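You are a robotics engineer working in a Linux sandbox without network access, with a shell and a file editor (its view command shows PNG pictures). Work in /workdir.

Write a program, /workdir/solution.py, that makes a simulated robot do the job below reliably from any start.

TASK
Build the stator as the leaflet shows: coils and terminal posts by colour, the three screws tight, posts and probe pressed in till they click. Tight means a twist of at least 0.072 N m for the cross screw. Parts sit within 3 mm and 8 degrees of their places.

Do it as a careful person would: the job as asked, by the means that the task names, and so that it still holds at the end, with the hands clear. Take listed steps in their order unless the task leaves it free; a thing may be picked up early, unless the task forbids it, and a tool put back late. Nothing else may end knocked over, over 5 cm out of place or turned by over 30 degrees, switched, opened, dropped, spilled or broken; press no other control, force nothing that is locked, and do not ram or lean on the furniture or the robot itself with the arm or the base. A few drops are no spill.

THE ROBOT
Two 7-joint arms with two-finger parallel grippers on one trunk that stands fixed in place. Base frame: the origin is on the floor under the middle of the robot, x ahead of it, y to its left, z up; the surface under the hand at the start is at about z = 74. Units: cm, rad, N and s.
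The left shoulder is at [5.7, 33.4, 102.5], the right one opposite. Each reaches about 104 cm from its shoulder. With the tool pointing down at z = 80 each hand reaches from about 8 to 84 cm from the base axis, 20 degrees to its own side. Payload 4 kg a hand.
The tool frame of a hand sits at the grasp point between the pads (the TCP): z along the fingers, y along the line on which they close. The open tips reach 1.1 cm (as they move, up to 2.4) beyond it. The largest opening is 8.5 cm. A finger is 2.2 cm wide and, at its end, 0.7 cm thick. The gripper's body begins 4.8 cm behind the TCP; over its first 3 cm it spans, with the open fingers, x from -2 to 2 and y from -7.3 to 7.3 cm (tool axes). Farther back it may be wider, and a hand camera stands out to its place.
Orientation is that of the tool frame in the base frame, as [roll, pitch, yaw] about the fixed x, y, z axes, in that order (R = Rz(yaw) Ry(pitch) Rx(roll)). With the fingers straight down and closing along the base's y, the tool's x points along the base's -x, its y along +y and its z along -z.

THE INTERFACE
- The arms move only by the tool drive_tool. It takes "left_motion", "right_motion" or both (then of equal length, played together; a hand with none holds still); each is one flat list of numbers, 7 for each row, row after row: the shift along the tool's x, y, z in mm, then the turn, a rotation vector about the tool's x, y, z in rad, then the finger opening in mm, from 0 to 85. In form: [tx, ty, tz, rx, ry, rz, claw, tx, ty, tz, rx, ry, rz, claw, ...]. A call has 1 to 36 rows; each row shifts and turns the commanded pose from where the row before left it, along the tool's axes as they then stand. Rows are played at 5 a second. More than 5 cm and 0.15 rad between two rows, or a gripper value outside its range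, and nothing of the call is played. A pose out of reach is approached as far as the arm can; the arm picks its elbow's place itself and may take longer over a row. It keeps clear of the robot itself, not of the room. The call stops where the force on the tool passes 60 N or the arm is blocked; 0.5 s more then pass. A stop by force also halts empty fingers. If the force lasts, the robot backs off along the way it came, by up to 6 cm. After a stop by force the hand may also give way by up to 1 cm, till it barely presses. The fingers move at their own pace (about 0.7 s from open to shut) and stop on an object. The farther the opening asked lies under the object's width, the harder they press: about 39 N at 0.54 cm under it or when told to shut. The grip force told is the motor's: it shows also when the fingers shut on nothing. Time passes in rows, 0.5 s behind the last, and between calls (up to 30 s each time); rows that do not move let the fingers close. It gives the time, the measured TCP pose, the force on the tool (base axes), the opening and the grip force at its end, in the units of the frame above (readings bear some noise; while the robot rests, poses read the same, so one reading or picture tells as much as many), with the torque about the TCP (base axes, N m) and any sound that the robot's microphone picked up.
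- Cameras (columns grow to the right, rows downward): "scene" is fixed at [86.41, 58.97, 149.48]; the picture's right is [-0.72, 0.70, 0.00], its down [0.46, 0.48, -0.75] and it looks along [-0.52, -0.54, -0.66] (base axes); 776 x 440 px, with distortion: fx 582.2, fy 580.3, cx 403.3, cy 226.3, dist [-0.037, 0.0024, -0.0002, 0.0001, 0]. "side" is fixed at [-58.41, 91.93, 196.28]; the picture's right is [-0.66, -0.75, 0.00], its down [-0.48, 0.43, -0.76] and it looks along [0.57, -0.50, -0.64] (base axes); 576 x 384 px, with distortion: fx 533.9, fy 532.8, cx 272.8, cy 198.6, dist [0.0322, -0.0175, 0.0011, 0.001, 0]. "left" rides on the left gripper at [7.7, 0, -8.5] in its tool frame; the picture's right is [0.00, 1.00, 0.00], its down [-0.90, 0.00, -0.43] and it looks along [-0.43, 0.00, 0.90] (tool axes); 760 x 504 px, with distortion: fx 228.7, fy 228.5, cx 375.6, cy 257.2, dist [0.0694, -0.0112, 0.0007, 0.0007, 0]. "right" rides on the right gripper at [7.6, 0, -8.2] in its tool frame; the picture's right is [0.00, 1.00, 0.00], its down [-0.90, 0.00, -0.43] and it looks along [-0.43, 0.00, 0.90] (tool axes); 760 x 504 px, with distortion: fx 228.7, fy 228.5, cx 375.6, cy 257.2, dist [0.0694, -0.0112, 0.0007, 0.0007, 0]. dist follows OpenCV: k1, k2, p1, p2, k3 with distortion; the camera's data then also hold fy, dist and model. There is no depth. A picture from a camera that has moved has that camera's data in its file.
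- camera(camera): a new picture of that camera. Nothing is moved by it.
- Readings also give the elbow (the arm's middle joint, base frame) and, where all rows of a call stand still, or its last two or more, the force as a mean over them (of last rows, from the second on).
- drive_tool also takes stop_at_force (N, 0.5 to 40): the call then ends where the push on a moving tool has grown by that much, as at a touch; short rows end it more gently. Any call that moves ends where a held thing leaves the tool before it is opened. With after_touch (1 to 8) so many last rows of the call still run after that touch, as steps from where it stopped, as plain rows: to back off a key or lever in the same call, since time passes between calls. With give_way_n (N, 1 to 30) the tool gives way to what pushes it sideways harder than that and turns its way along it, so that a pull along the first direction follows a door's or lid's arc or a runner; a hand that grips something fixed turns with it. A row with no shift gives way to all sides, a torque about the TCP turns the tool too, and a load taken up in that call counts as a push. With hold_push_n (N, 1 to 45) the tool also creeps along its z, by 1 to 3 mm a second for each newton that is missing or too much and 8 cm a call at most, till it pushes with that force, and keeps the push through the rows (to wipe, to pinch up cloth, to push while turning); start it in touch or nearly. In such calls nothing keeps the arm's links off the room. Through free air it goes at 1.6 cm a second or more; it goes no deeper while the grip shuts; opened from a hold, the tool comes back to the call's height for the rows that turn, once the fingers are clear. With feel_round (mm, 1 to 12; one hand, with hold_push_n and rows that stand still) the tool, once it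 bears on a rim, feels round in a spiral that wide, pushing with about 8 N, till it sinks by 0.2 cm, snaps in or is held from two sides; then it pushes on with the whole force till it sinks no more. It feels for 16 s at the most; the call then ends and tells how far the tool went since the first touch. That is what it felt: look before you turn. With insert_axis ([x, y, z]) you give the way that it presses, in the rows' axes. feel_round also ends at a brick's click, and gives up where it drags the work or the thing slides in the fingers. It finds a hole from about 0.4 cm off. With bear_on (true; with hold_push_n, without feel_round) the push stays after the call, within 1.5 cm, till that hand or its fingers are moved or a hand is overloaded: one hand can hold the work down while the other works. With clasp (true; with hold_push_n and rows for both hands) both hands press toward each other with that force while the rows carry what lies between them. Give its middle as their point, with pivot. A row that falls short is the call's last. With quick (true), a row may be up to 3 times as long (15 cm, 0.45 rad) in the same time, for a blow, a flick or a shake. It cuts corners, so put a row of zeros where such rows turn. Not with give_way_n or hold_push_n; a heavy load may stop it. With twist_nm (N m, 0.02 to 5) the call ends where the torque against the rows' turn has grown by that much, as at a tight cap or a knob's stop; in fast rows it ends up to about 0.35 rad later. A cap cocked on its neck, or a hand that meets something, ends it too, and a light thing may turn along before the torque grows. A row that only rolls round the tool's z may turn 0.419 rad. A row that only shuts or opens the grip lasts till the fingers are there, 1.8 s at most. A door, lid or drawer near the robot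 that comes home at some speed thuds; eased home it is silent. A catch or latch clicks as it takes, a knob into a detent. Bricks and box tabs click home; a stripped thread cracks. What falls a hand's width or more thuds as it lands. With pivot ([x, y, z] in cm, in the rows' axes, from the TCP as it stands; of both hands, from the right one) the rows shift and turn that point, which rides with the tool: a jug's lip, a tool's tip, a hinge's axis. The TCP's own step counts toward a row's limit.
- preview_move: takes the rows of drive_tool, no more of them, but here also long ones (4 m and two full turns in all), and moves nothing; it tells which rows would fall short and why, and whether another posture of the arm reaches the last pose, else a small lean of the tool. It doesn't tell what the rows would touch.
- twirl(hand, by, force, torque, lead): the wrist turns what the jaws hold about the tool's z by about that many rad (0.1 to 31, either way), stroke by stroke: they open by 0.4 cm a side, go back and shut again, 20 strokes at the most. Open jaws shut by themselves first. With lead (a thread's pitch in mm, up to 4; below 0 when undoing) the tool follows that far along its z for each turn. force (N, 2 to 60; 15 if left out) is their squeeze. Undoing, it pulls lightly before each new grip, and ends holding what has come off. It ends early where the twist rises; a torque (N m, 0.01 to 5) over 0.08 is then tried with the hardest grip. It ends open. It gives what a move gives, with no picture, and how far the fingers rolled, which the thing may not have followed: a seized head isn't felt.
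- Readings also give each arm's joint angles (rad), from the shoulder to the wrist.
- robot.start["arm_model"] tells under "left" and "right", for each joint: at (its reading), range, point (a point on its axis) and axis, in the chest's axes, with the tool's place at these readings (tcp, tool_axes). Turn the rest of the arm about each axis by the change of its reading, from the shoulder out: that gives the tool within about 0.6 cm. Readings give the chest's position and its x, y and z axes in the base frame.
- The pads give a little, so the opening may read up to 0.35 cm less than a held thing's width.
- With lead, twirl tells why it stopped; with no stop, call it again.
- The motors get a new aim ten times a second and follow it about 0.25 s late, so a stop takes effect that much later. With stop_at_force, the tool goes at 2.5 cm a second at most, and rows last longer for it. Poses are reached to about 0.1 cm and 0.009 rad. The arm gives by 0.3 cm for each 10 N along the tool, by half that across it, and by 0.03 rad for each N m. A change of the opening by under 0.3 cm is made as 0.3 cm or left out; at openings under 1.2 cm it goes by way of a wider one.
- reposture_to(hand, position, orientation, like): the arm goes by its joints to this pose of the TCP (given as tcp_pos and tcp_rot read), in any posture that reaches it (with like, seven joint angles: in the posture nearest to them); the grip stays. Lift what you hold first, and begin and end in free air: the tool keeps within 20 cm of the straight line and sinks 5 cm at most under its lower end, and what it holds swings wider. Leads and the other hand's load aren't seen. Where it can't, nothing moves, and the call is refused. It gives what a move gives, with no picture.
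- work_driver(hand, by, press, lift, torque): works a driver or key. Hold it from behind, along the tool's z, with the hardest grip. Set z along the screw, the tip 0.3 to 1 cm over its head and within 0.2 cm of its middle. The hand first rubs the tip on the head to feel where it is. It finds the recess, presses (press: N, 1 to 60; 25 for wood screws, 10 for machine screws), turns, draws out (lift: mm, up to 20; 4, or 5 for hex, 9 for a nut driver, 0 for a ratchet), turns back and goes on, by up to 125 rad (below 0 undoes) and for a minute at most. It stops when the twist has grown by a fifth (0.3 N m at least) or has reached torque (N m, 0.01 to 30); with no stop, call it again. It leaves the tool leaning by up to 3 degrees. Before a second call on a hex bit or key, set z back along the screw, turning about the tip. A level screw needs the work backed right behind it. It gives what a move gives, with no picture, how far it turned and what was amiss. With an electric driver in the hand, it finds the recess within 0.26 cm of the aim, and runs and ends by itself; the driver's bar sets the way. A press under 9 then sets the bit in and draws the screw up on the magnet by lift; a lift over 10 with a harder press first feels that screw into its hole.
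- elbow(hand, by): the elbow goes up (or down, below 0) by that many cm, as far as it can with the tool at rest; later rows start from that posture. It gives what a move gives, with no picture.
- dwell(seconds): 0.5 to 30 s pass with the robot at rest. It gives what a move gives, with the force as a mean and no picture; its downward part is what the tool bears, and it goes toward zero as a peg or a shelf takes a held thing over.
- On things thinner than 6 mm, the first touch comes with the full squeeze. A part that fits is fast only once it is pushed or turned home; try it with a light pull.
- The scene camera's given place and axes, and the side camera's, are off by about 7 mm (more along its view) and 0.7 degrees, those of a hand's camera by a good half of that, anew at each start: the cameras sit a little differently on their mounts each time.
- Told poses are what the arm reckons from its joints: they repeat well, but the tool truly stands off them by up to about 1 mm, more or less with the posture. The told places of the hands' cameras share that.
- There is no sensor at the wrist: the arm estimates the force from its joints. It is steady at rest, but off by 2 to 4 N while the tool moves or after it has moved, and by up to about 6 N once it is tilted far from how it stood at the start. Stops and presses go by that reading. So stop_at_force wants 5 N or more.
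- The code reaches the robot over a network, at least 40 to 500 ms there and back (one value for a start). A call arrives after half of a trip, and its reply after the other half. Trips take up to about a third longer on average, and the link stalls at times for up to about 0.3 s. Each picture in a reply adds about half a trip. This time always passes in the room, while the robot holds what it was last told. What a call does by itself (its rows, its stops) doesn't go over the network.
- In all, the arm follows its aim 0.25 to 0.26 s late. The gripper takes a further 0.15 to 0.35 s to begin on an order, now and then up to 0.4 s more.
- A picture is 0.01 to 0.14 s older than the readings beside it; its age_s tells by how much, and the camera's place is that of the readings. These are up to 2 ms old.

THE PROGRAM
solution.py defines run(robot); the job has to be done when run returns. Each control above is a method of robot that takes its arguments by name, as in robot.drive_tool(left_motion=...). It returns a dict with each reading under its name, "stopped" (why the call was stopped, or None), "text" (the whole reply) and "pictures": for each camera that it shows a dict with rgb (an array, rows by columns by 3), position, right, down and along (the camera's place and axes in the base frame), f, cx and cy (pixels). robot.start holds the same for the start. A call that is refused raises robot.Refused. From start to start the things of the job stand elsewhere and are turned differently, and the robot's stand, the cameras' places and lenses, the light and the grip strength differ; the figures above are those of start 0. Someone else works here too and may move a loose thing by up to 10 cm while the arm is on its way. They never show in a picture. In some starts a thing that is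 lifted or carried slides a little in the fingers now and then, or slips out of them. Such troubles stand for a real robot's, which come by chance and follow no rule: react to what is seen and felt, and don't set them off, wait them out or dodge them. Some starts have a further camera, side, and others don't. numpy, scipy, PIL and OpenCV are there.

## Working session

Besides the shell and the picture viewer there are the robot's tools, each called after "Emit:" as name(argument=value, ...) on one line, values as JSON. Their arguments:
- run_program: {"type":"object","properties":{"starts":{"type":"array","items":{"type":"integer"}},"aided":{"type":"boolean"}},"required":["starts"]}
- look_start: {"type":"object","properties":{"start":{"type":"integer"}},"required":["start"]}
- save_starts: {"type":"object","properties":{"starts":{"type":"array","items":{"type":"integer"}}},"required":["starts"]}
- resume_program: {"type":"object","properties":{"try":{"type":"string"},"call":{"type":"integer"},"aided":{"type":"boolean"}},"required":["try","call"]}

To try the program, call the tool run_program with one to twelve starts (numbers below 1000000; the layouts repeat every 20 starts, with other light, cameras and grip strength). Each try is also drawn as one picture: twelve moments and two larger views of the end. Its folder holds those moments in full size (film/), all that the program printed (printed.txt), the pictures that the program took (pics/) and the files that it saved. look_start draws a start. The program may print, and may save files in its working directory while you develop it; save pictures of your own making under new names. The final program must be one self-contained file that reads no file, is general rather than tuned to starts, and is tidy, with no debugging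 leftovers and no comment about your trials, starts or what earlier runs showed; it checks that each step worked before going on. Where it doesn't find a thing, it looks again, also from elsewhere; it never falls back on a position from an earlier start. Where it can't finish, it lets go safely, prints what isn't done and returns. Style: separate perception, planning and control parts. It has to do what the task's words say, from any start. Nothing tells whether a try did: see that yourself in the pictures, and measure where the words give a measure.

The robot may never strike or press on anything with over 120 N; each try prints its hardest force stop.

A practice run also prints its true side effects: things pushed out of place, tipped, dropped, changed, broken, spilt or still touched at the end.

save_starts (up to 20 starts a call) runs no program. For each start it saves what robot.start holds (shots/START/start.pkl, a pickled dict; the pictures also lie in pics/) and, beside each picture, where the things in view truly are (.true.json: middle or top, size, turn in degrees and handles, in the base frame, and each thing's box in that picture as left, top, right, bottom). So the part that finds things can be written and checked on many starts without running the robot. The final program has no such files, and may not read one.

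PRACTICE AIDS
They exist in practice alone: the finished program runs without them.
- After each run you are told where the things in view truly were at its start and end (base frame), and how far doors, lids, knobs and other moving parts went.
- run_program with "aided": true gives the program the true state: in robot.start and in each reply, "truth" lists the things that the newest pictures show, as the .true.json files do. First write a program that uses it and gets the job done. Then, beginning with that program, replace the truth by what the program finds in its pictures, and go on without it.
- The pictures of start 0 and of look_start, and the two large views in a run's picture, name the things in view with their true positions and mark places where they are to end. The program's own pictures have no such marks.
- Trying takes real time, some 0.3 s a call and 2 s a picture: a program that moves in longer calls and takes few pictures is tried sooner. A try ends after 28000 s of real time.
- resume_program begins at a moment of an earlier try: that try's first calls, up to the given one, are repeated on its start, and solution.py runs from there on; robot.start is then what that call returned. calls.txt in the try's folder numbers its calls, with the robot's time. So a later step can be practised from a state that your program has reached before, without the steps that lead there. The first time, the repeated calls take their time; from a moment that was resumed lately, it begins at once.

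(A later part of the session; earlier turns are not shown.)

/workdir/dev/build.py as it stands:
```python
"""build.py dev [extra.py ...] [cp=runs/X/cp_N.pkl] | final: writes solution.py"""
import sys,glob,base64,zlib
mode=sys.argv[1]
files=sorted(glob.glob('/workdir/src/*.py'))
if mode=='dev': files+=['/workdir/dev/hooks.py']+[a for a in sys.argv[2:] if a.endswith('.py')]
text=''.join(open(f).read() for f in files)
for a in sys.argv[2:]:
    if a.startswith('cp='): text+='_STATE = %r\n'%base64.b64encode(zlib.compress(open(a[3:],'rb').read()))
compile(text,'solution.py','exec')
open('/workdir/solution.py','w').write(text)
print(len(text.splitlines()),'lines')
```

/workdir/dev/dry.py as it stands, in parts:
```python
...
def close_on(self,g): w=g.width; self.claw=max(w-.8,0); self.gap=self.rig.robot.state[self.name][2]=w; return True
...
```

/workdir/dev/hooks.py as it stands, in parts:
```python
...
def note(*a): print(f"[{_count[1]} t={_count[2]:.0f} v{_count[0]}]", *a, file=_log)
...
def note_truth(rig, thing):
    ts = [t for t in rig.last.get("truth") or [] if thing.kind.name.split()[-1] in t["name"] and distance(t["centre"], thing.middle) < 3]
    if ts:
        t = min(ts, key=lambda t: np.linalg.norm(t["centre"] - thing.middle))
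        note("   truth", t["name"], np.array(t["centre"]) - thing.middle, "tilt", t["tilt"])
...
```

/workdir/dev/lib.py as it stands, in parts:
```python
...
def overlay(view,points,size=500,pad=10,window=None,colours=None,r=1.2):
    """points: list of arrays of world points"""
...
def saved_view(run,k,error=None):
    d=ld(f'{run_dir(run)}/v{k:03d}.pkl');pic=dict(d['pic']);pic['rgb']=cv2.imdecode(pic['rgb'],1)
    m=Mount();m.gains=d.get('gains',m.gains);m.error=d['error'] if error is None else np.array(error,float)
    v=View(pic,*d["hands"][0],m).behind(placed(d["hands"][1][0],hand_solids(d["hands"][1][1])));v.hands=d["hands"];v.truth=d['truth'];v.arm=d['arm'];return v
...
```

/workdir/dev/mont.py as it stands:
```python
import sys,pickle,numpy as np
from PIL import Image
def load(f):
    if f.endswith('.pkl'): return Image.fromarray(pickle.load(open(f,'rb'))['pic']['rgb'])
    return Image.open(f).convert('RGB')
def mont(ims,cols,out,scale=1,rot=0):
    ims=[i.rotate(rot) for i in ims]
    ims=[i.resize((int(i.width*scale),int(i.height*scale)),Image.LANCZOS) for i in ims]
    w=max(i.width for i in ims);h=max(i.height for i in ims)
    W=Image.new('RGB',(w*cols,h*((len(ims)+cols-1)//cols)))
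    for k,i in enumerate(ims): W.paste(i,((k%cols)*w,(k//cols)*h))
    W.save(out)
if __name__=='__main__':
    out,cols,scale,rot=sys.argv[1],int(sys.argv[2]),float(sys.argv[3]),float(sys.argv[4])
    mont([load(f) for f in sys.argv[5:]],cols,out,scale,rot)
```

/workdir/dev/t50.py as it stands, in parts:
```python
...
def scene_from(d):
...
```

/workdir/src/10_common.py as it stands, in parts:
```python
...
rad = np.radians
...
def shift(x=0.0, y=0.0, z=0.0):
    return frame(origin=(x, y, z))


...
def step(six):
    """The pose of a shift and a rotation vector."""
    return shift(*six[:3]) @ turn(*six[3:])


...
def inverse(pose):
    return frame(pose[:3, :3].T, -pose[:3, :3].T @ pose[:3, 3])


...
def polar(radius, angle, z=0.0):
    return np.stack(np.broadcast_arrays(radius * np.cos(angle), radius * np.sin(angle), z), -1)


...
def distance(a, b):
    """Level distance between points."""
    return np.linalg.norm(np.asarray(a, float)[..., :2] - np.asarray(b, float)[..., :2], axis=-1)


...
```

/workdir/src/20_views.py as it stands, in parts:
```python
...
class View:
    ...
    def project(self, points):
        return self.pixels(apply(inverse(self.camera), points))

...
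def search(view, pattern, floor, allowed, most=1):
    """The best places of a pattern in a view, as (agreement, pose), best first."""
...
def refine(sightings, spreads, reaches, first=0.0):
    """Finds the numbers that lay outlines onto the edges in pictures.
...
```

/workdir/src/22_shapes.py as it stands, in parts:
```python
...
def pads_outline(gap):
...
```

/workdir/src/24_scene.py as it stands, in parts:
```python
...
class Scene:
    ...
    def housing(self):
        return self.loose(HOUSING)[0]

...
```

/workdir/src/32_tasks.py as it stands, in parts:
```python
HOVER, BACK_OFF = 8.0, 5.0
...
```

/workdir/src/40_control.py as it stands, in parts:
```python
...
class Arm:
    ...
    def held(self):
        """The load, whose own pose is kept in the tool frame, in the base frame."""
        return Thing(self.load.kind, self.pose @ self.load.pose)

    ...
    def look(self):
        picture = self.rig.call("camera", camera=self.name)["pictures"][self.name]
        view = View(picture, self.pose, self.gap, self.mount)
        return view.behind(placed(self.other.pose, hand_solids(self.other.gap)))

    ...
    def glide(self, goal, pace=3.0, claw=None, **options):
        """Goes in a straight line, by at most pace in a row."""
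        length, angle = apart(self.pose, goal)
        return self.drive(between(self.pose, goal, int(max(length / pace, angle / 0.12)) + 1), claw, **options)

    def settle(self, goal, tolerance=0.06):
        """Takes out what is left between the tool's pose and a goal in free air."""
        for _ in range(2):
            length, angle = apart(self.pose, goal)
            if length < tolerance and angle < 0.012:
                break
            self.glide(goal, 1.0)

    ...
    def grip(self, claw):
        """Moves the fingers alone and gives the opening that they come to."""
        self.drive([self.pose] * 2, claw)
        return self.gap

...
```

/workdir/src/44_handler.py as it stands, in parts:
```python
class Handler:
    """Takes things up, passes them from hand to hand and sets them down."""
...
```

```bash
cd /workdir && cat > dev/t60.py <<'E'
from t50 import *
import lib
def cal(views,housing,zs,rot=0.01):
    mount, sightings = views[0].mount, []
    for view in views:
        def seen(numbers, view=view): return inverse(view.told @ step(numbers[:6]))
        sightings += [(view, housing_outline, lambda n, seen=seen: seen(n) @ housing @ step(n[6:]), True),
                      (view, pads_outline(view.gap), lambda n, seen=seen, v=view: seen(n) @ v.tool, False)]
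    spreads = [0.6, 0.6, 1.0, rot,rot,rot, 0.5, 0.5, zs, 0.003, 0.003, 0.05]
    numbers, share, su = refine(sightings, spreads, (6, 4, 3, 2, 2, 1.5, 1.5), np.r_[mount.error, np.zeros(6)])
    return numbers[:6],housing@step(numbers[6:]),share
res={0.5:[],0.01:[]}
for d in sorted(glob.glob('/workdir/runs/041_start*')+glob.glob('/workdir/runs/038_start*')):
    sc=scene_from(d) if glob.glob(d+'/cp_*') else None
    if not sc: continue
    h=sc.housing.pose.copy(); h[2,3]=74
    for ks in ((9,10,11),(12,13,14)):
        vs=[saved_view(d,k) for k in ks]
        for v in vs: v.mount=vs[0].mount
        tr=[t for v in vs for t in v.truth or [] if 'housing' in t['name']]
        if not tr: continue
        line=f'{d[-11:]} {vs[0].arm[0]}'
        for zs in res:
            e,p,sh=cal(vs,h,zs); err=p[:3,3]-[*tr[0]['centre'][:2],74]; res[zs].append([*err,sh]); line+=f' | {e[:3].round(2)} {err.round(2)} {sh:.2f}'
        print(line)
for k,v in res.items(): v=np.array(v); print(k,'mean',v.mean(0),'sd',v.std(0))
E
cd dev && OMP_NUM_THREADS=1 python t60.py | tail -52
```

```text
038_start20 r | [ 0.05  0.27 -0.36] [-0.06  0.08  0.05] 0.79 | [ 0.05  0.26 -0.31] [-0.06  0.08  0.  ] 0.79
038_start20 l | [ 0.07 -0.03  0.87] [-0.05  0.15 -0.01] 0.80 | [ 0.07 -0.03  0.86] [-0.05  0.15 -0.  ] 0.80
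038_start21 r | [-0.1   0.02  0.09] [-0.1   0.    0.11] 0.80 | [-0.12  0.04  0.19] [-0.1  0.   0. ] 0.81
038_start21 l | [-0.03 -0.32 -0.44] [-0.02 -0.11 -0.03] 0.82 | [-0.03 -0.33 -0.46] [-0.02 -0.11 -0.  ] 0.82
038_start22 r | [ 0.04 -0.13  0.37] [0.   0.06 0.03] 0.82 | [ 0.04 -0.12  0.4 ] [0.   0.06 0.  ] 0.82
038_start22 l | [ 0.04  0.2  -0.15] [ 0.06  0.03 -0.06] 0.82 | [ 0.04  0.19 -0.2 ] [ 0.06  0.03 -0.  ] 0.82
038_start23 r | [-0.27 -0.23 -0.77] [ 0.04 -0.01  0.16] 0.78 | [-0.26 -0.29 -0.62] [ 0.04 -0.01  0.  ] 0.77
038_start23 l | [ 0.09  0.4  -0.09] [-0.05 -0.06  0.22] 0.75 | [0.08 0.29 0.11] [-0.05 -0.06  0.  ] 0.74
038_start24 r | [ 0.1  -0.48 -0.1 ] [0.17 0.08 0.14] 0.78 | [ 0.09 -0.47  0.02] [0.17 0.08 0.  ] 0.78
038_start24 l | [0.11 0.23 0.32] [ 0.02 -0.08  0.05] 0.79 | [0.11 0.24 0.37] [ 0.02 -0.08  0.  ] 0.78
038_start25 r | [-0.03 -0.17 -0.23] [ 0.01 -0.03  0.04] 0.80 | [-0.03 -0.16 -0.2 ] [ 0.01 -0.03  0.  ] 0.80
038_start25 l | [-0.32 -0.35 -0.25] [ 0.01 -0.14  0.06] 0.79 | [-0.32 -0.32 -0.2 ] [ 0.01 -0.13  0.  ] 0.78
038_start26 r | [0.27 0.3  0.09] [ 0.01 -0.03  0.03] 0.79 | [0.26 0.31 0.11] [ 0.01 -0.03  0.  ] 0.79
038_start26 l | [-0.33 -0.08 -0.51] [-0.07 -0.01  0.01] 0.81 | [-0.33 -0.08 -0.5 ] [-0.07 -0.01  0.  ] 0.81
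038_start27 r | [ 0.09  0.07 -0.21] [ 0.05 -0.02  0.03] 0.81 | [ 0.1   0.07 -0.18] [ 0.05 -0.02  0.  ] 0.81
038_start27 l | [0.28 0.   0.28] [-0.07 -0.05  0.04] 0.81 | [0.28 0.   0.32] [-0.07 -0.05  0.  ] 0.81
038_start28 r | [-0.1  -0.03  0.05] [ 0.01 -0.04  0.12] 0.78 | [-0.11 -0.06  0.16] [ 0.01 -0.04  0.  ] 0.78
038_start28 l | [ 0.19 -0.63  0.15] [0.06 0.11 0.01] 0.80 | [ 0.19 -0.63  0.16] [0.06 0.11 0.  ] 0.80
038_start29 r | [ 0.3   0.16 -0.19] [-0.03 -0.06  0.08] 0.77 | [ 0.31  0.15 -0.12] [-0.03 -0.06  0.  ] 0.77
038_start29 l | [-0.07  0.49  0.21] [-0.07 -0.02  0.08] 0.79 | [-0.08  0.51  0.28] [-0.07 -0.02  0.  ] 0.79
038_start30 r | [-0.14  0.02  0.81] [0.02 0.   0.18] 0.79 | [-0.13 -0.05  0.97] [0.02 0.   0.  ] 0.79
038_start30 l | [ 0.36  0.02 -0.32] [-0.02 -0.05  0.09] 0.79 | [ 0.37  0.01 -0.23] [-0.02 -0.04  0.  ] 0.79
038_start31 r | [ 0.1  -0.18 -0.55] [ 0.02 -0.08  0.12] 0.77 | [ 0.1  -0.22 -0.44] [ 0.02 -0.08  0.  ] 0.77
038_start31 l | [0.11 0.16 0.12] [-0.03 -0.03  0.12] 0.75 | [0.12 0.18 0.23] [-0.03 -0.03  0.  ] 0.75
041_start32 r | [0.42 0.04 0.01] [-0.05 -0.08 -0.02] 0.81 | [ 0.41  0.04 -0.01] [-0.05 -0.08 -0.  ] 0.81
041_start32 l | [ 0.08  0.07 -0.02] [-0.15 -0.07  0.18] 0.80 | [0.09 0.06 0.15] [-0.15 -0.07  0.  ] 0.79
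041_start33 r | [ 0.19  0.29 -0.16] [ 0.08 -0.01  0.3 ] 0.76 | [0.2  0.17 0.1 ] [ 0.08 -0.01  0.  ] 0.76
041_start33 l | [ 0.29  0.1  -0.04] [ 0.11 -0.    0.3 ] 0.75 | [ 0.3  -0.08  0.23] [ 0.11  0.   -0.  ] 0.75
041_start34 r | [-0.42  0.31 -0.5 ] [-0.04  0.06  0.06] 0.77 | [-0.42  0.3  -0.44] [-0.04  0.06  0.  ] 0.76
041_start34 l | [ 0.02  0.07 -0.08] [0.02 0.04 0.06] 0.75 | [ 0.01  0.07 -0.03] [0.02 0.04 0.  ] 0.75
041_start35 r | [ 0.08 -0.14 -0.05] [ 0.01 -0.11 -0.01] 0.80 | [ 0.08 -0.14 -0.06] [ 0.01 -0.11 -0.  ] 0.80
041_start35 l | [ 0.28 -0.05 -0.61] [ 0.13 -0.03 -0.04] 0.78 | [ 0.27 -0.06 -0.65] [ 0.13 -0.03 -0.  ] 0.78
041_start36 r | [-0.36 -0.06  0.48] [-0.01 -0.01  0.09] 0.80 | [-0.36 -0.05  0.56] [-0.01 -0.    0.  ] 0.80
041_start36 l | [ 0.66 -0.17 -0.89] [ 0.06 -0.06 -0.04] 0.81 | [ 0.67 -0.18 -0.92] [ 0.05 -0.05 -0.  ] 0.81
041_start37 r | [ 0.2   0.25 -0.41] [-0.08  0.01  0.04] 0.83 | [ 0.21  0.27 -0.38] [-0.08  0.01  0.  ] 0.83
041_start37 l | [ 0.01 -0.11 -0.78] [ 0.17  0.01 -0.11] 0.80 | [ 0.01 -0.1  -0.87] [ 0.17  0.01 -0.  ] 0.80
041_start38 r | [-0.16 -0.42 -0.26] [-0.01  0.05  0.06] 0.80 | [-0.17 -0.41 -0.2 ] [-0.01  0.05  0.  ] 0.80
041_start38 l | [ 0.29 -0.34  0.56] [ 0.09 -0.05  0.06] 0.81 | [ 0.3  -0.32  0.61] [ 0.1  -0.05  0.  ] 0.81
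041_start39 r | [ 0.3  -0.31 -0.43] [-0.04  0.    0.16] 0.78 | [ 0.3  -0.32 -0.29] [-0.04  0.01  0.  ] 0.78
041_start39 l | [ 0.33  0.57 -0.58] [ 0.   -0.07 -0.  ] 0.80 | [ 0.33  0.57 -0.58] [ 0.   -0.07 -0.  ] 0.80
041_start40 r | [0.29 0.36 0.19] [ 0.05 -0.03  0.05] 0.79 | [0.3  0.38 0.24] [ 0.06 -0.03  0.  ] 0.79
041_start40 l | [0.04 0.17 0.41] [-0.06  0.02  0.12] 0.79 | [0.03 0.19 0.51] [-0.06  0.02  0.01] 0.79
041_start41 r | [-0.04  0.24 -0.09] [-0.08  0.03  0.11] 0.80 | [-0.05  0.26  0.01] [-0.08  0.03  0.01] 0.80
041_start41 l | [ 0.14  0.15 -0.06] [-0.13 -0.    0.13] 0.78 | [0.14 0.15 0.05] [-0.13 -0.    0.  ] 0.77
041_start42 r | [ 0.05 -0.3  -0.28] [-0.04 -0.11  0.24] 0.80 | [ 0.05 -0.4  -0.06] [-0.03 -0.11  0.  ] 0.79
041_start42 l | [ 0.22 -0.21  0.78] [-0.24 -0.15  0.1 ] 0.82 | [ 0.23 -0.21  0.86] [-0.24 -0.15  0.  ] 0.82
041_start43 r | [ 0.04  0.24 -0.05] [-0.05 -0.05  0.06] 0.77 | [0.05 0.26 0.  ] [-0.05 -0.05  0.  ] 0.77
041_start43 l | [ 0.29 -0.03 -0.17] [0.09 0.06 0.04] 0.76 | [ 0.29 -0.01 -0.13] [0.09 0.06 0.  ] 0.76
0.5 mean [-0.005 -0.017  0.075  0.791] sd [0.077 0.061 0.085 0.021]
0.01 mean [-0.005 -0.017  0.002  0.789] sd [0.077 0.061 0.002 0.021]
```

```bash
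cd /workdir && cat > dev/t61.py <<'E'
from t50 import *
import re
for d in sorted(glob.glob('/workdir/runs/041_start*')+glob.glob('/workdir/runs/038_start*')):
    out=[];L=open(d+'/log.txt').read().splitlines()
    sc=None
    for i,l in enumerate(L):
        m=re.search(r'v(\d+)\] pick screw (\S+) \[(.*?)\] (\S+) \[(.*?)\]',l)
        if not m: continue
        v=saved_view(d,int(m[1])); p=np.array(m[3].split(),float)
        ts=[t for t in v.truth or [] if t['name']=='cross screw' and distance(t['centre'],p)<1.5]
        if not ts: continue
        e=inverse(v.tool)[:3,:3]@(np.array(ts[0]['centre'])-p)
        nxt=' '.join(L[i+1:i+9]); g=re.search(r'gripped (\S+) (\S+) (\S+)',nxt); h=re.search(r'taker gap (\S+)|HANDOVER FAILED \S+ (\S+)',nxt)
        out.append(f"{m[2][0]}{e[0]:+.2f}{e[1]:+.2f}" + (f" g{g[3]}" if g else '') + (f" T{h[1]}" if h and h[1] else f" FAIL{h[2]}" if h else ''))
    print(d[-7:],' | '.join(out[:7]))
E
cd dev && OMP_NUM_THREADS=1 python t61.py
```

```text
start20 l-0.02+0.11 g0.4 T0.88 | r+0.02+0.03 g0.4 T0.88 | r+0.02+0.05 g0.4 T0.88
start21 r+0.04+0.10 g0.41 T0.89 | r+0.08+0.03 g0.41 T0.89 | r+0.07+0.06 g0.41 T0.89
start22 
start23 r-0.01-0.04 g0.36 T0.89 | r+0.05-0.02 g0.4 T0.92 | r+0.16+0.09 g0.36 T0.82
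start24 r+0.29-0.05 g0.0 | r+0.17-0.03 g0.34 | r+0.19-0.05 g0.34 | l+0.05-0.14 g0.87 | l+0.08+0.02 g0.87 T0.87 | l+0.32-0.06 g0.42 T0.87 | r-0.06-0.04 g0.0 T0.87
start25 l+0.11+0.05 g0.4 T0.88 | r-0.14-0.05 g0.4 T0.88 | r-0.11-0.07 g0.92 T0.88 | r+0.01+0.01 g0.36 T0.88
start26 r-0.05-0.02 g0.39 T0.87 | r+0.02+0.01 g0.87 T0.87 | r+0.13-0.06 g0.39 T0.87 | r-0.02-0.03 g0.87
start27 r+0.04-0.00 g0.4 T0.89 | r+0.07+0.05 g0.4 T0.89 | l-0.13-0.00 g0.4 T0.92
start28 r+0.03+0.04 g0.39 FAIL0.0 | r+0.10-0.08 g0.39 T0.9 | r+0.06-0.15 g0.39 T0.9 | r+0.09+0.03 g0.39 T0.94 | r+0.08-0.01 g0.39 | r+0.17+0.07 g0.39 T0.9
start29 
start30 
start31 r-0.03-0.01 g0.88 | r+0.35-0.07 g0.4 T0.88 | r-0.01-0.00 g0.4 T0.88
start32 
start33 r+0.03-0.07 g0.0 | r+0.01-0.05 g0.0 T0.92 | l-0.04-0.06 g0.36 T0.92 | r-0.07-0.05 g0.36 T0.92 | l+0.02+0.05 g2.04 T0.88 | r-0.03+0.05 g0.4 T0.88 | l-0.05+0.08 g0.0
start34 l+0.06+0.04 g0.35 T0.86 | l-0.09+0.07 g0.39 T0.9 | r-0.00+0.01 g0.0 T0.9 | r+0.00+0.11 g0.39 T0.9
start35 r+0.17-0.02 g0.41 T0.89 | r+0.08-0.08 g0.36 T0.89 | r+0.10+0.03 g0.41 | r+0.06-0.08 g0.41 T0.89 | r+0.01-0.06 g0.41 T0.89
start36 
start37 r+0.15+0.12 g0.4 T0.88 | r+0.02-0.07 g0.4 T0.88 | r+0.02+0.12 g0.4 T0.88
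start38 r-0.04-0.06 g0.4 | l-0.16-0.04 g0.4 T0.87 | r-0.10-0.00 g0.4 T0.87 | r-0.01+0.17 g0.4 T0.91
start39 r+0.21-0.10 g0.36 T0.84 | r+0.14+0.07 g0.39 T0.87 | l+0.03+0.14 g0.36 T0.87
start40 r+0.03-0.09 g0.39 T0.88 | r+0.10-0.08 g0.39 T0.91 | r+0.04-0.08 g0.39 | l+0.14+0.08 g0.39 T0.88 | r+0.07-0.05 g0.88 T0.88 | l+0.16+0.00 g0.39 T0.88
start41 r+0.00+0.08 g0.38 T0.9 | r+0.04+0.05 g0.38 T0.9 | r+0.11-0.03 g0.38 T0.9
start42 r+0.12-0.01 g0.4 | r+0.18-0.03 g0.4 FAIL0.0 | r+0.05-0.09 g0.4 FAIL0.0 | r+0.11-0.06 g0.4 FAIL0.0 | r+0.13-0.09 g0.4 FAIL0.0 | r+0.11-0.09 g0.4 FAIL0.0 | r+0.05-0.04 g0.4 FAIL0.0
start43 l+0.10+0.08 g0.4 T0.92 | r+0.07+0.02 g0.4 T0.92 | l-0.07+0.14 g0.4 | l+0.05+0.07 g0.36 T0.88
```

```bash
cd /workdir && grep -n "" runs/041_start42/log.txt | sed -n '/pick screw/,$p' | cut -d: -f2- | cut -c1-150 | head -42; grep -A3 -B8 "HANDOVER" runs/038_start28/log.txt | cut -c1-150 | head -30; ls runs/041_start42/cp_*; awk '$1>=205 && $1<=240' runs/041_start42/hops.txt
```

```text
[185 t=419 v36] pick screw right [ 67.69 -11.48  74.43] 0.79 [0.32 0.12 0.42 0.98] 0
[189 t=427 v36]    drive_tool: stopped in row 10 (right hand): the force on the tool changed by as much as was asked | 
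[190 t=429 v36] gripped True -0.08 0.4 [-2.7  0.2 -0.1]
[194 t=439 v36] TEST DROP screw [45.21 -9.91 84.45]
[195 t=439 v36]    LOST in drive_tool screw [46.57 -8.68 88.25] [2.4, 1.88]
[195 t=439 v36] SETBACK screw 1 the screw has got away
[197 t=445 v37] searched screw [ 40.  -14.   74.1] [(array([63.77,  0.38, 74.33]), np.float64(0.92)), (array([52.55, -0.57, 74.33]), np.float64(0.83))
[202 t=457 v39] pick screw right [50.23 -5.85 74.43] 0.79 [0.1  0.01 0.42 1.05] 0
[206 t=466 v39]    drive_tool: stopped in row 11 (right hand): the force on the tool changed by as much as was asked | 
[207 t=467 v39] gripped True -0.09 0.4 [-0.1  0.7  0.6]
[218 t=490 v39] HANDOVER FAILED None 0.0
[220 t=493 v39] SETBACK screw 1 the handover failed
[227 t=512 v39]    drive_tool: stopped in row 12 (right hand): the force on the tool changed by as much as was asked | 
[227 t=512 v39] put down -0.12 [39.99 -1.02 74.32]
[235 t=527 v41] pick screw right [40.15 -1.09 74.43] 0.84 [0.18 0.01 0.42 1.05] 0
[241 t=537 v41]    drive_tool: stopped in row 10 (right hand): the force on the tool changed by as much as was asked | 
[242 t=538 v41] gripped True -0.09 0.4 [-0.8  1.2  0.6]
[252 t=560 v41] HANDOVER FAILED None 0.0
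[254 t=564 v41] SETBACK screw 1 the handover failed
[262 t=584 v41]    drive_tool: stopped in row 12 (right hand): the force on the tool changed by as much as was asked | 
[262 t=584 v41] put down -0.12 [40.01 -1.03 74.31]
[270 t=598 v43] pick screw right [39.89 -1.06 74.43] 0.77 [0.15 0.03 0.42 1.05] 0
[274 t=606 v43]    drive_tool: stopped in row 9 (right hand): the force on the tool changed by as much as was asked | 
[275 t=608 v43] gripped True -0.1 0.4 [-1.7  0.7  0.9]
[287 t=631 v43] HANDOVER FAILED None 0.0
[289 t=635 v43] SETBACK screw 1 the handover failed
[295 t=653 v43]    drive_tool: stopped in row 11 (right hand): the force on the tool changed by as much as was asked | 
[295 t=653 v43] put down -0.11 [40.03 -1.01 74.33]
[303 t=668 v45] pick screw right [39.97 -1.09 74.43] 0.86 [0.06 0.04 0.42 1.05] 0
[307 t=676 v45]    drive_tool: stopped in row 11 (right hand): the force on the tool changed by as much as was asked | 
[308 t=678 v45] gripped True -0.08 0.4 [-3.3  2.   0.7]
[320 t=701 v45] HANDOVER FAILED None 0.0
[322 t=704 v45] SETBACK screw 1 the handover failed
[330 t=724 v45]    drive_tool: stopped in row 11 (right hand): the force on the tool changed by as much as was asked | 
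[330 t=724 v45] put down -0.09 [40.04 -1.   74.35]
[338 t=740 v47] pick screw right [40.09 -1.09 74.43] 0.78 [0.12 0.02 0.42 1.05] 0
[342 t=748 v47]    drive_tool: stopped in row 8 (right hand): the force on the tool changed by as much as was asked | 
[343 t=749 v47] gripped True -0.11 0.4 [-1.2  1.2  2.7]
[353 t=770 v47] HANDOVER FAILED None 0.0
[355 t=774 v47] SETBACK screw 1 the handover failed
[363 t=794 v47]    drive_tool: stopped in row 12 (right hand): the force on the tool changed by as much as was asked | 
[363 t=794 v47] put down -0.11 [39.97 -0.98 74.33]
[251 t=522 v46]    drive_tool: stopped in row 13 (left hand): the force on the tool changed by as much as was asked | 
[251 t=522 v46] lowered [ 0.   -0.05  0.22] [-0.1 -0.5  0.2]
[254 t=525 v47] seated 0.86 [-0.01 -0.04  0.02] [-0.3  -0.38  0.8 ]
[254 t=525 v47]    truth connection ring [-0.07  0.79  1.01] tilt 0
[254 t=525 v47] CHECKPOINT next: screw 1
[258 t=535 v48] pick screw right [ 44.95 -14.2   74.34] 0.83 [0.33 0.01 0.42 0.99]
[264 t=544 v48]    drive_tool: stopped in row 9 (right hand): the force on the tool changed by as much as was asked | 
[265 t=546 v48] gripped True -0.04 0.39 [1.3 0.4 2.2]
[273 t=565 v48] HANDOVER FAILED None 0.0
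[275 t=569 v48] SETBACK screw 1 the handover failed
[283 t=587 v48]    drive_tool: stopped in row 9 (right hand): the force on the tool changed by as much as was asked | 
[283 t=587 v48] put down 0.49 [34.03 21.05 74.84]
runs/041_start42/cp_118.pkl
runs/041_start42/cp_163.pkl
runs/041_start42/cp_181.pkl
runs/041_start42/cp_38.pkl
runs/041_start42/cp_76.pkl
210 5.2 1.04 0.02 screw [ 51.04 -12.14  87.09]
211 1.5 0.23 0.02 screw [ 50.97 -13.27  87.56]
213 4.7 1.12 0.05 None [ 51.05 -11.05  99.01]
222 4.7 1.25 0.1 None [ 33.99  46.97 105.07]
223 2.6 0.41 0.0 screw [55.48 -4.63 87.61]
224 3.3 0.83 0.0 screw [40.91 -0.97 84.54]
231 4.1 1.1 0.03 None [53.98 13.16 94.23]
234 4.0 1.11 0.01 None [40.93 -1.02 84.65]
```

```bash
cd /workdir && cat > dev/exp/e18.py <<'E'


def _hand_over(self, giver, taker, grasp, tool):
    waiting = taker.pose
    taker.glide(tool @ shift(z=-BACK_OFF), 1.5)
    met = taker.glide(tool, 0.6, stop_at_force=7)["stopped"]
    taker.settle(tool)
    note("at", (inverse(tool) @ taker.pose)[:3, 3], met, taker.force, giver.force, giver.held.middle, giver.held.pose[:3, 2])
    taker.look(); note_truth(self.rig, giver.held); giver.look(); note_truth(self.rig, giver.held)
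    ok = taker.close_on(grasp)
    note("closed", ok, taker.gap, taker.force, giver.force)
    taker.look(); note_truth(self.rig, giver.held); giver.look()
    taker.grip(grasp.width + 0.6)
    taker.glide(tool @ shift(z=1.0), 0.15, stop_at_force=6)
    note("touch", (inverse(tool) @ taker.pose)[:3, 3], taker.force, giver.force)
    taker.look(); note_truth(self.rig, giver.held); giver.look()
    ok = taker.close_on(grasp)
    note("closed", ok, taker.gap, taker.force, giver.force)
    taker.look(); note_truth(self.rig, giver.held); giver.look()
    raise KeyError
Handler.hand_over = _hand_over
_run = run
def run(robot):
    try: _run(robot)
    except KeyError: pass
E
python dev/build.py dev dev/exp/e18.py cp=runs/041_start42/cp_181.pkl
```

```text
2975 lines
```

Emit:
resume_program(try="041_start42", call=181, aided=true)

```text
start 42: the program ran to its end; ended at 469 s after 33 calls; force stops 0; side effects: st screw3 is still touched; picture: runs/042_start42/film.png
truly, at the start (base frame, cm): stator housing middle [58.1, 13.3, 77.3], turned 52.0 degrees; red stator coil middle [34.9, 8.5, 77.1], turned 18.0 degrees; yellow stator coil middle [55.0, 31.2, 77.1], turned 124.0 degrees; blue stator coil middle [33.1, 26.6, 77.1], turned -19.0 degrees; red stator coil middle [50.7, 39.2, 77.1], turned -38.0 degrees; yellow stator coil middle [43.4, 26.2, 77.1], turned 154.0 degrees; blue stator coil middle [32.5, 37.1, 77.1], turned -10.0 degrees; connection ring middle [43.0, -15.0, 74.9], turned 8.0 degrees; cross screw middle [63.8, 0.4, 74.3], turned 172.0 degrees; cross screw middle [52.7, -0.6, 74.3], turned 13.0 degrees; cross screw middle [67.6, -11.4, 74.3], turned 71.0 degrees; red terminal post middle [68.8, -16.8, 74.7], turned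 -3.0 degrees; yellow terminal post middle [52.9, -14.7, 74.7], turned 159.0 degrees; blue terminal post middle [62.9, -16.7, 74.7], turned 150.0 degrees; temperature probe middle [69.3, -27.8, 74.7], turned -88.0 degrees; cross screwdriver middle [41.0, -30.3, 75.5], turned 19.0 degrees
truly, at the end (base frame, cm): stator housing middle [58.1, 13.3, 77.3], turned 52.0 degrees; red stator coil middle [59.9, 15.8, 78.4], turned 52.0 degrees; yellow stator coil middle [56.8, 16.2, 78.4], turned 112.0 degrees; blue stator coil middle [61.2, 12.8, 78.4], turned -9.0 degrees; red stator coil middle [56.1, 10.6, 78.4], turned -128.0 degrees; yellow stator coil middle [59.2, 10.3, 78.4], turned -68.0 degrees; blue stator coil middle [54.9, 13.6, 78.4], turned 172.0 degrees; connection ring middle [58.7, 12.6, 81.5], turned 52.0 degrees; cross screw middle [63.8, 0.4, 74.3], turned 172.0 degrees; cross screw middle [52.7, -0.6, 74.3], turned 13.0 degrees; cross screw middle [50.9, -11.1, 87.7], turned -111.0 degrees; red terminal post middle [68.8, -16.8, 74.7], turned -3.0 degrees; yellow terminal post middle [52.9, -14.7, 74.7], turned 159.0 degrees; blue terminal post middle [62.9, -16.7, 74.7], turned 150.0 degrees; temperature probe middle [69.3, -27.8, 74.7], turned -88.0 degrees; cross screwdriver middle [41.0, -30.3, 75.5], turned 19.0 degrees
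```

```bash
cd /workdir; cut -c1-190 runs/042_start42/log.txt; cat > dev/t62.py <<'E'
from lib import *
d='/workdir/runs/042_start42'
ims=[]
for k in range(2,10):
    v=saved_view(d,k); t=[t for t in v.truth if t['name']=='cross screw' and t['centre'][2]>80]
    c=v.project(np.array(t[0]['centre'] if t else [50.9,-11.1,87.7]))
    print(k,v.arm,t and (t[0]['centre'],t[0]['tilt']),v.tool[:3,3],v.gap)
    ims.append(overlay(v,[],380,window=(c[0]-45,c[1]-45,c[0]+45,c[1]+45)))
im=Image.new('RGB',(380*4,760))
for i,m in enumerate(ims): im.paste(m,(380*(i//2),380*(i%2)))
im.save('/workdir/tmp/m.png')
E
cd dev && python t62.py
```

```text
[185 t=420 v1] pick screw right [ 67.74 -11.52  74.43] 0.78 [0.41 0.18 0.42 0.98] 0
[191 t=432 v1]    drive_tool: stopped in row 10 (right hand): the force on the tool changed by as much as was asked | 
[192 t=433 v1] gripped True -0.07 0.4 [-1.6 -0.3  0.6]
[202 t=459 v1] at [-0.08  0.05  0.07] None [-0.1 -0.7  0.1] [ 1.2 -0.3  0.2] [ 50.99 -10.99  88.18] [-0. -0.  1.]
[203 t=459 v2]    truth cross screw [-0.09 -0.01 -0.28] tilt 0
[204 t=459 v3]    truth cross screw [-0.09 -0.01 -0.28] tilt 0
[205 t=461 v3] closed False 0.0 [ 0.9 -2.2  2.9] [ 1.3  2.  -3.4]
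[206 t=461 v4]    truth cross screw [-0.06 -0.03 -0.21] tilt 1
[209 t=466 v5]    drive_tool: stopped in row 7 (left hand): the force on the tool changed by as much as was asked | 
[209 t=466 v5] touch [-0.05  0.04  0.14] [0.9 0.  3.6] [ 0.4 -1.6 -2.2]
[210 t=466 v6]    truth cross screw [-0.1  -0.09 -0.25] tilt 0
[212 t=468 v7] closed False 0.0 [-0.8 -0.2  2.5] [ 2.8 -2.1 -1.8]
[213 t=468 v8]    truth cross screw [-0.1  -0.09 -0.22] tilt 0
2 left ([50.9, -11.0, 87.9], 0) [ 50.973 -10.982  91.019] 2.12
3 right ([50.9, -11.0, 87.9], 0) [ 50.983 -13.174  87.679] 0.4
4 left ([50.9, -11.0, 87.9], 1) [ 50.926 -10.983  91.193] 0.0
5 right ([50.9, -11.0, 87.9], 1) [ 50.973 -13.161  87.608] 0.4
6 left ([50.9, -11.1, 87.7], 0) [ 50.974 -10.943  90.946] 1.52
7 right ([50.9, -11.1, 87.7], 0) [ 50.997 -13.221  87.421] 0.4
8 left ([50.9, -11.1, 87.7], 0) [ 50.913 -10.977  90.998] 0.0
9 right ([50.9, -11.1, 87.7], 0) [ 51.001 -13.216  87.409] 0.4
```

View /workdir/tmp/m.png

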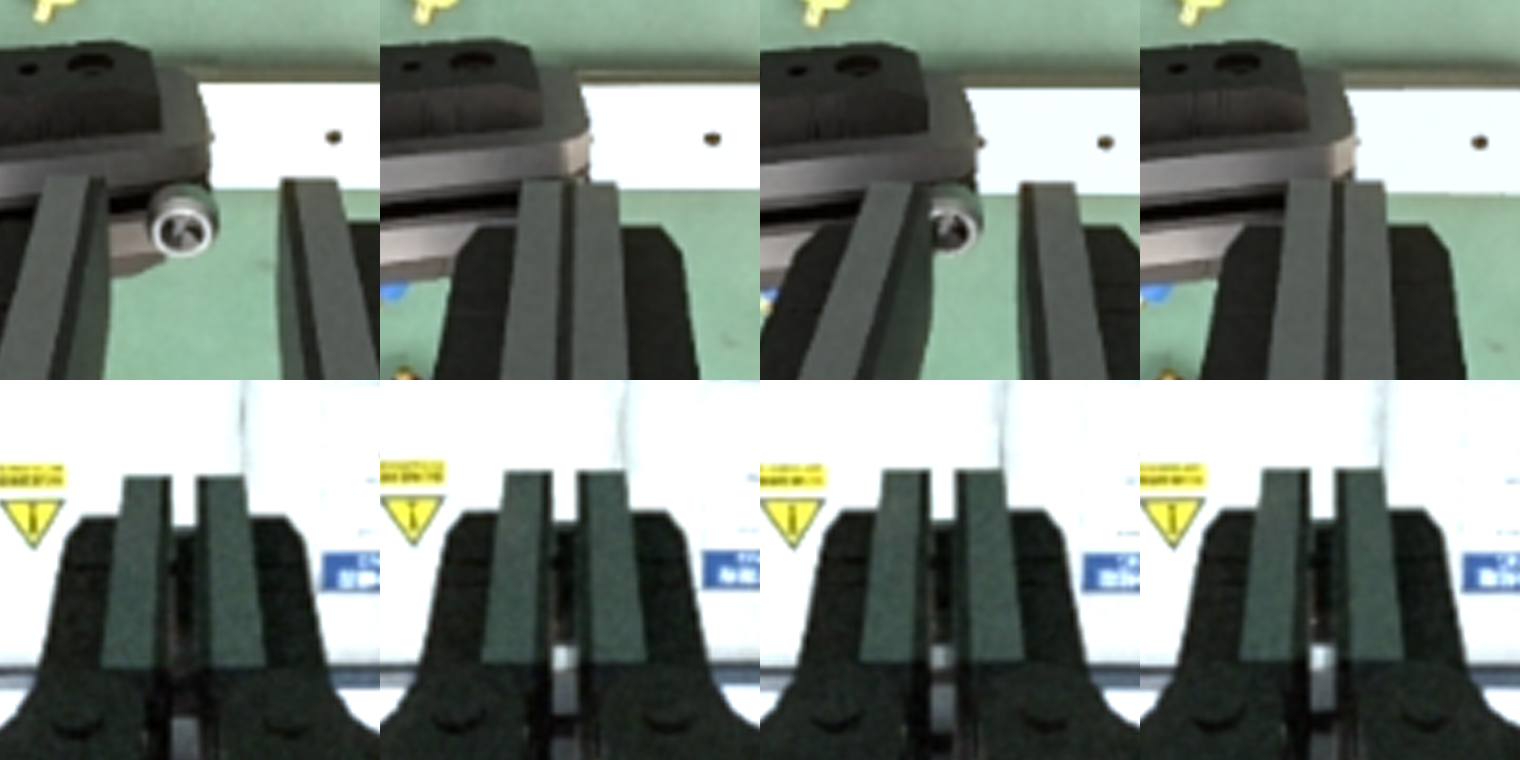

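```bash
cd /workdir && cat > dev/t63.py <<'E'
from t50 import *
import re
rows=[]
for d in sorted(glob.glob('/workdir/runs/04[12]_start*')+glob.glob('/workdir/runs/03[5-8]_start*')):
    try: L=open(d+'/log.txt').read().splitlines()
    except: continue
    for i,l in enumerate(L):
        m=re.search(r'v(\d+)\] pick screw (\S+) \[(.*?)\] (\S+) \[(.*?)\]',l)
        if not m: continue
        try: v=saved_view(d,int(m[1]))
        except: continue
        p=np.array(m[3].split(),float)
        ts=[t for t in v.truth or [] if t['name']=='cross screw' and distance(t['centre'],p)<1.5 and t['centre'][2]<74.5]
        if not ts: continue
        key=[k for k in ts[0] if 'turn' in k or 'yaw' in k][0]
        ax=polar(1,rad(ts[0][key])); e=np.array(ts[0]['centre'])-p
        nxt=' '.join(L[i+1:i+9]); g=re.search(r'gripped (\S+) (\S+) (\S+)',nxt)
        rows.append([e@ax,v.tool[:3,0]@ax,p[2]-74.335,float(g[3]) if g else -1,float(g[2]) if g else 0,'042' in d])
r=np.array(rows); print(r[-1])
for s in (1,-1):
    m=r[:,1]*s>.8; print(s,m.sum(),'e along',r[m,0].mean(),r[m,0].std(),np.percentile(r[m,0],[2,10,50,90,98]),'corr z',np.polyfit(r[m,2],r[m,0],1))
print(np.histogram(r[:,3],[-2,-.5,.1,.3,.5,1,3])); print('touch height+z err',np.percentile((r[:,4]+r[:,2])[(r[:,3]>.3)&(r[:,3]<.5)],[5,25,50,75,95]))
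print(r[(r[:,3]>-.5)&(r[:,3]<.1)])
E
cd dev && OMP_NUM_THREADS=1 python t63.py
```

```text
[ 0.068  0.493  0.095  0.4   -0.07   1.   ]
1 11 e along 0.05828441830727222 0.072931070982496 [-0.061 -0.051  0.063  0.153  0.179] corr z [-0.089  0.064]
-1 22 e along -0.02172458438802797 0.09373607740390158 [-0.258 -0.064 -0.02   0.068  0.094] corr z [-0.018 -0.02 ]
(array([ 13,  16,   0, 335,  14,   2]), array([-2. , -0.5,  0.1,  0.3,  0.5,  1. ,  3. ]))
touch height+z err [-0.155 -0.105 -0.085 -0.055 -0.015]
[[-0.061  0.043  0.115  0.     0.     0.   ]
 [-0.044 -0.091  0.115  0.     0.     0.   ]
 [-0.002  0.449  0.145  0.    -0.22   0.   ]
 [ 0.083  0.514 -0.075  0.    -0.03   0.   ]
 [ 0.022 -0.513  0.145  0.    -0.19   0.   ]
 [ 0.191  0.62  -0.035  0.    -0.12   0.   ]
 [ 0.    -0.518 -0.035  0.    -0.03   0.   ]
 [-0.062 -0.457 -0.095  0.     0.04   0.   ]
 [ 0.021 -0.558 -0.095  0.     0.05   0.   ]
 [-0.169 -0.543 -0.095  0.     0.04   0.   ]
 [-0.054 -0.835 -0.055  0.     0.01   0.   ]
 [-0.041 -0.517 -0.055  0.     0.01   0.   ]
 [-0.02  -0.518 -0.075  0.     0.03   0.   ]
 [ 0.173  0.451  0.045  0.    -0.11   0.   ]
 [-0.003 -0.496  0.045  0.    -0.07   0.   ]
 [ 0.01  -0.417  0.055  0.    -0.14   0.   ]]
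```

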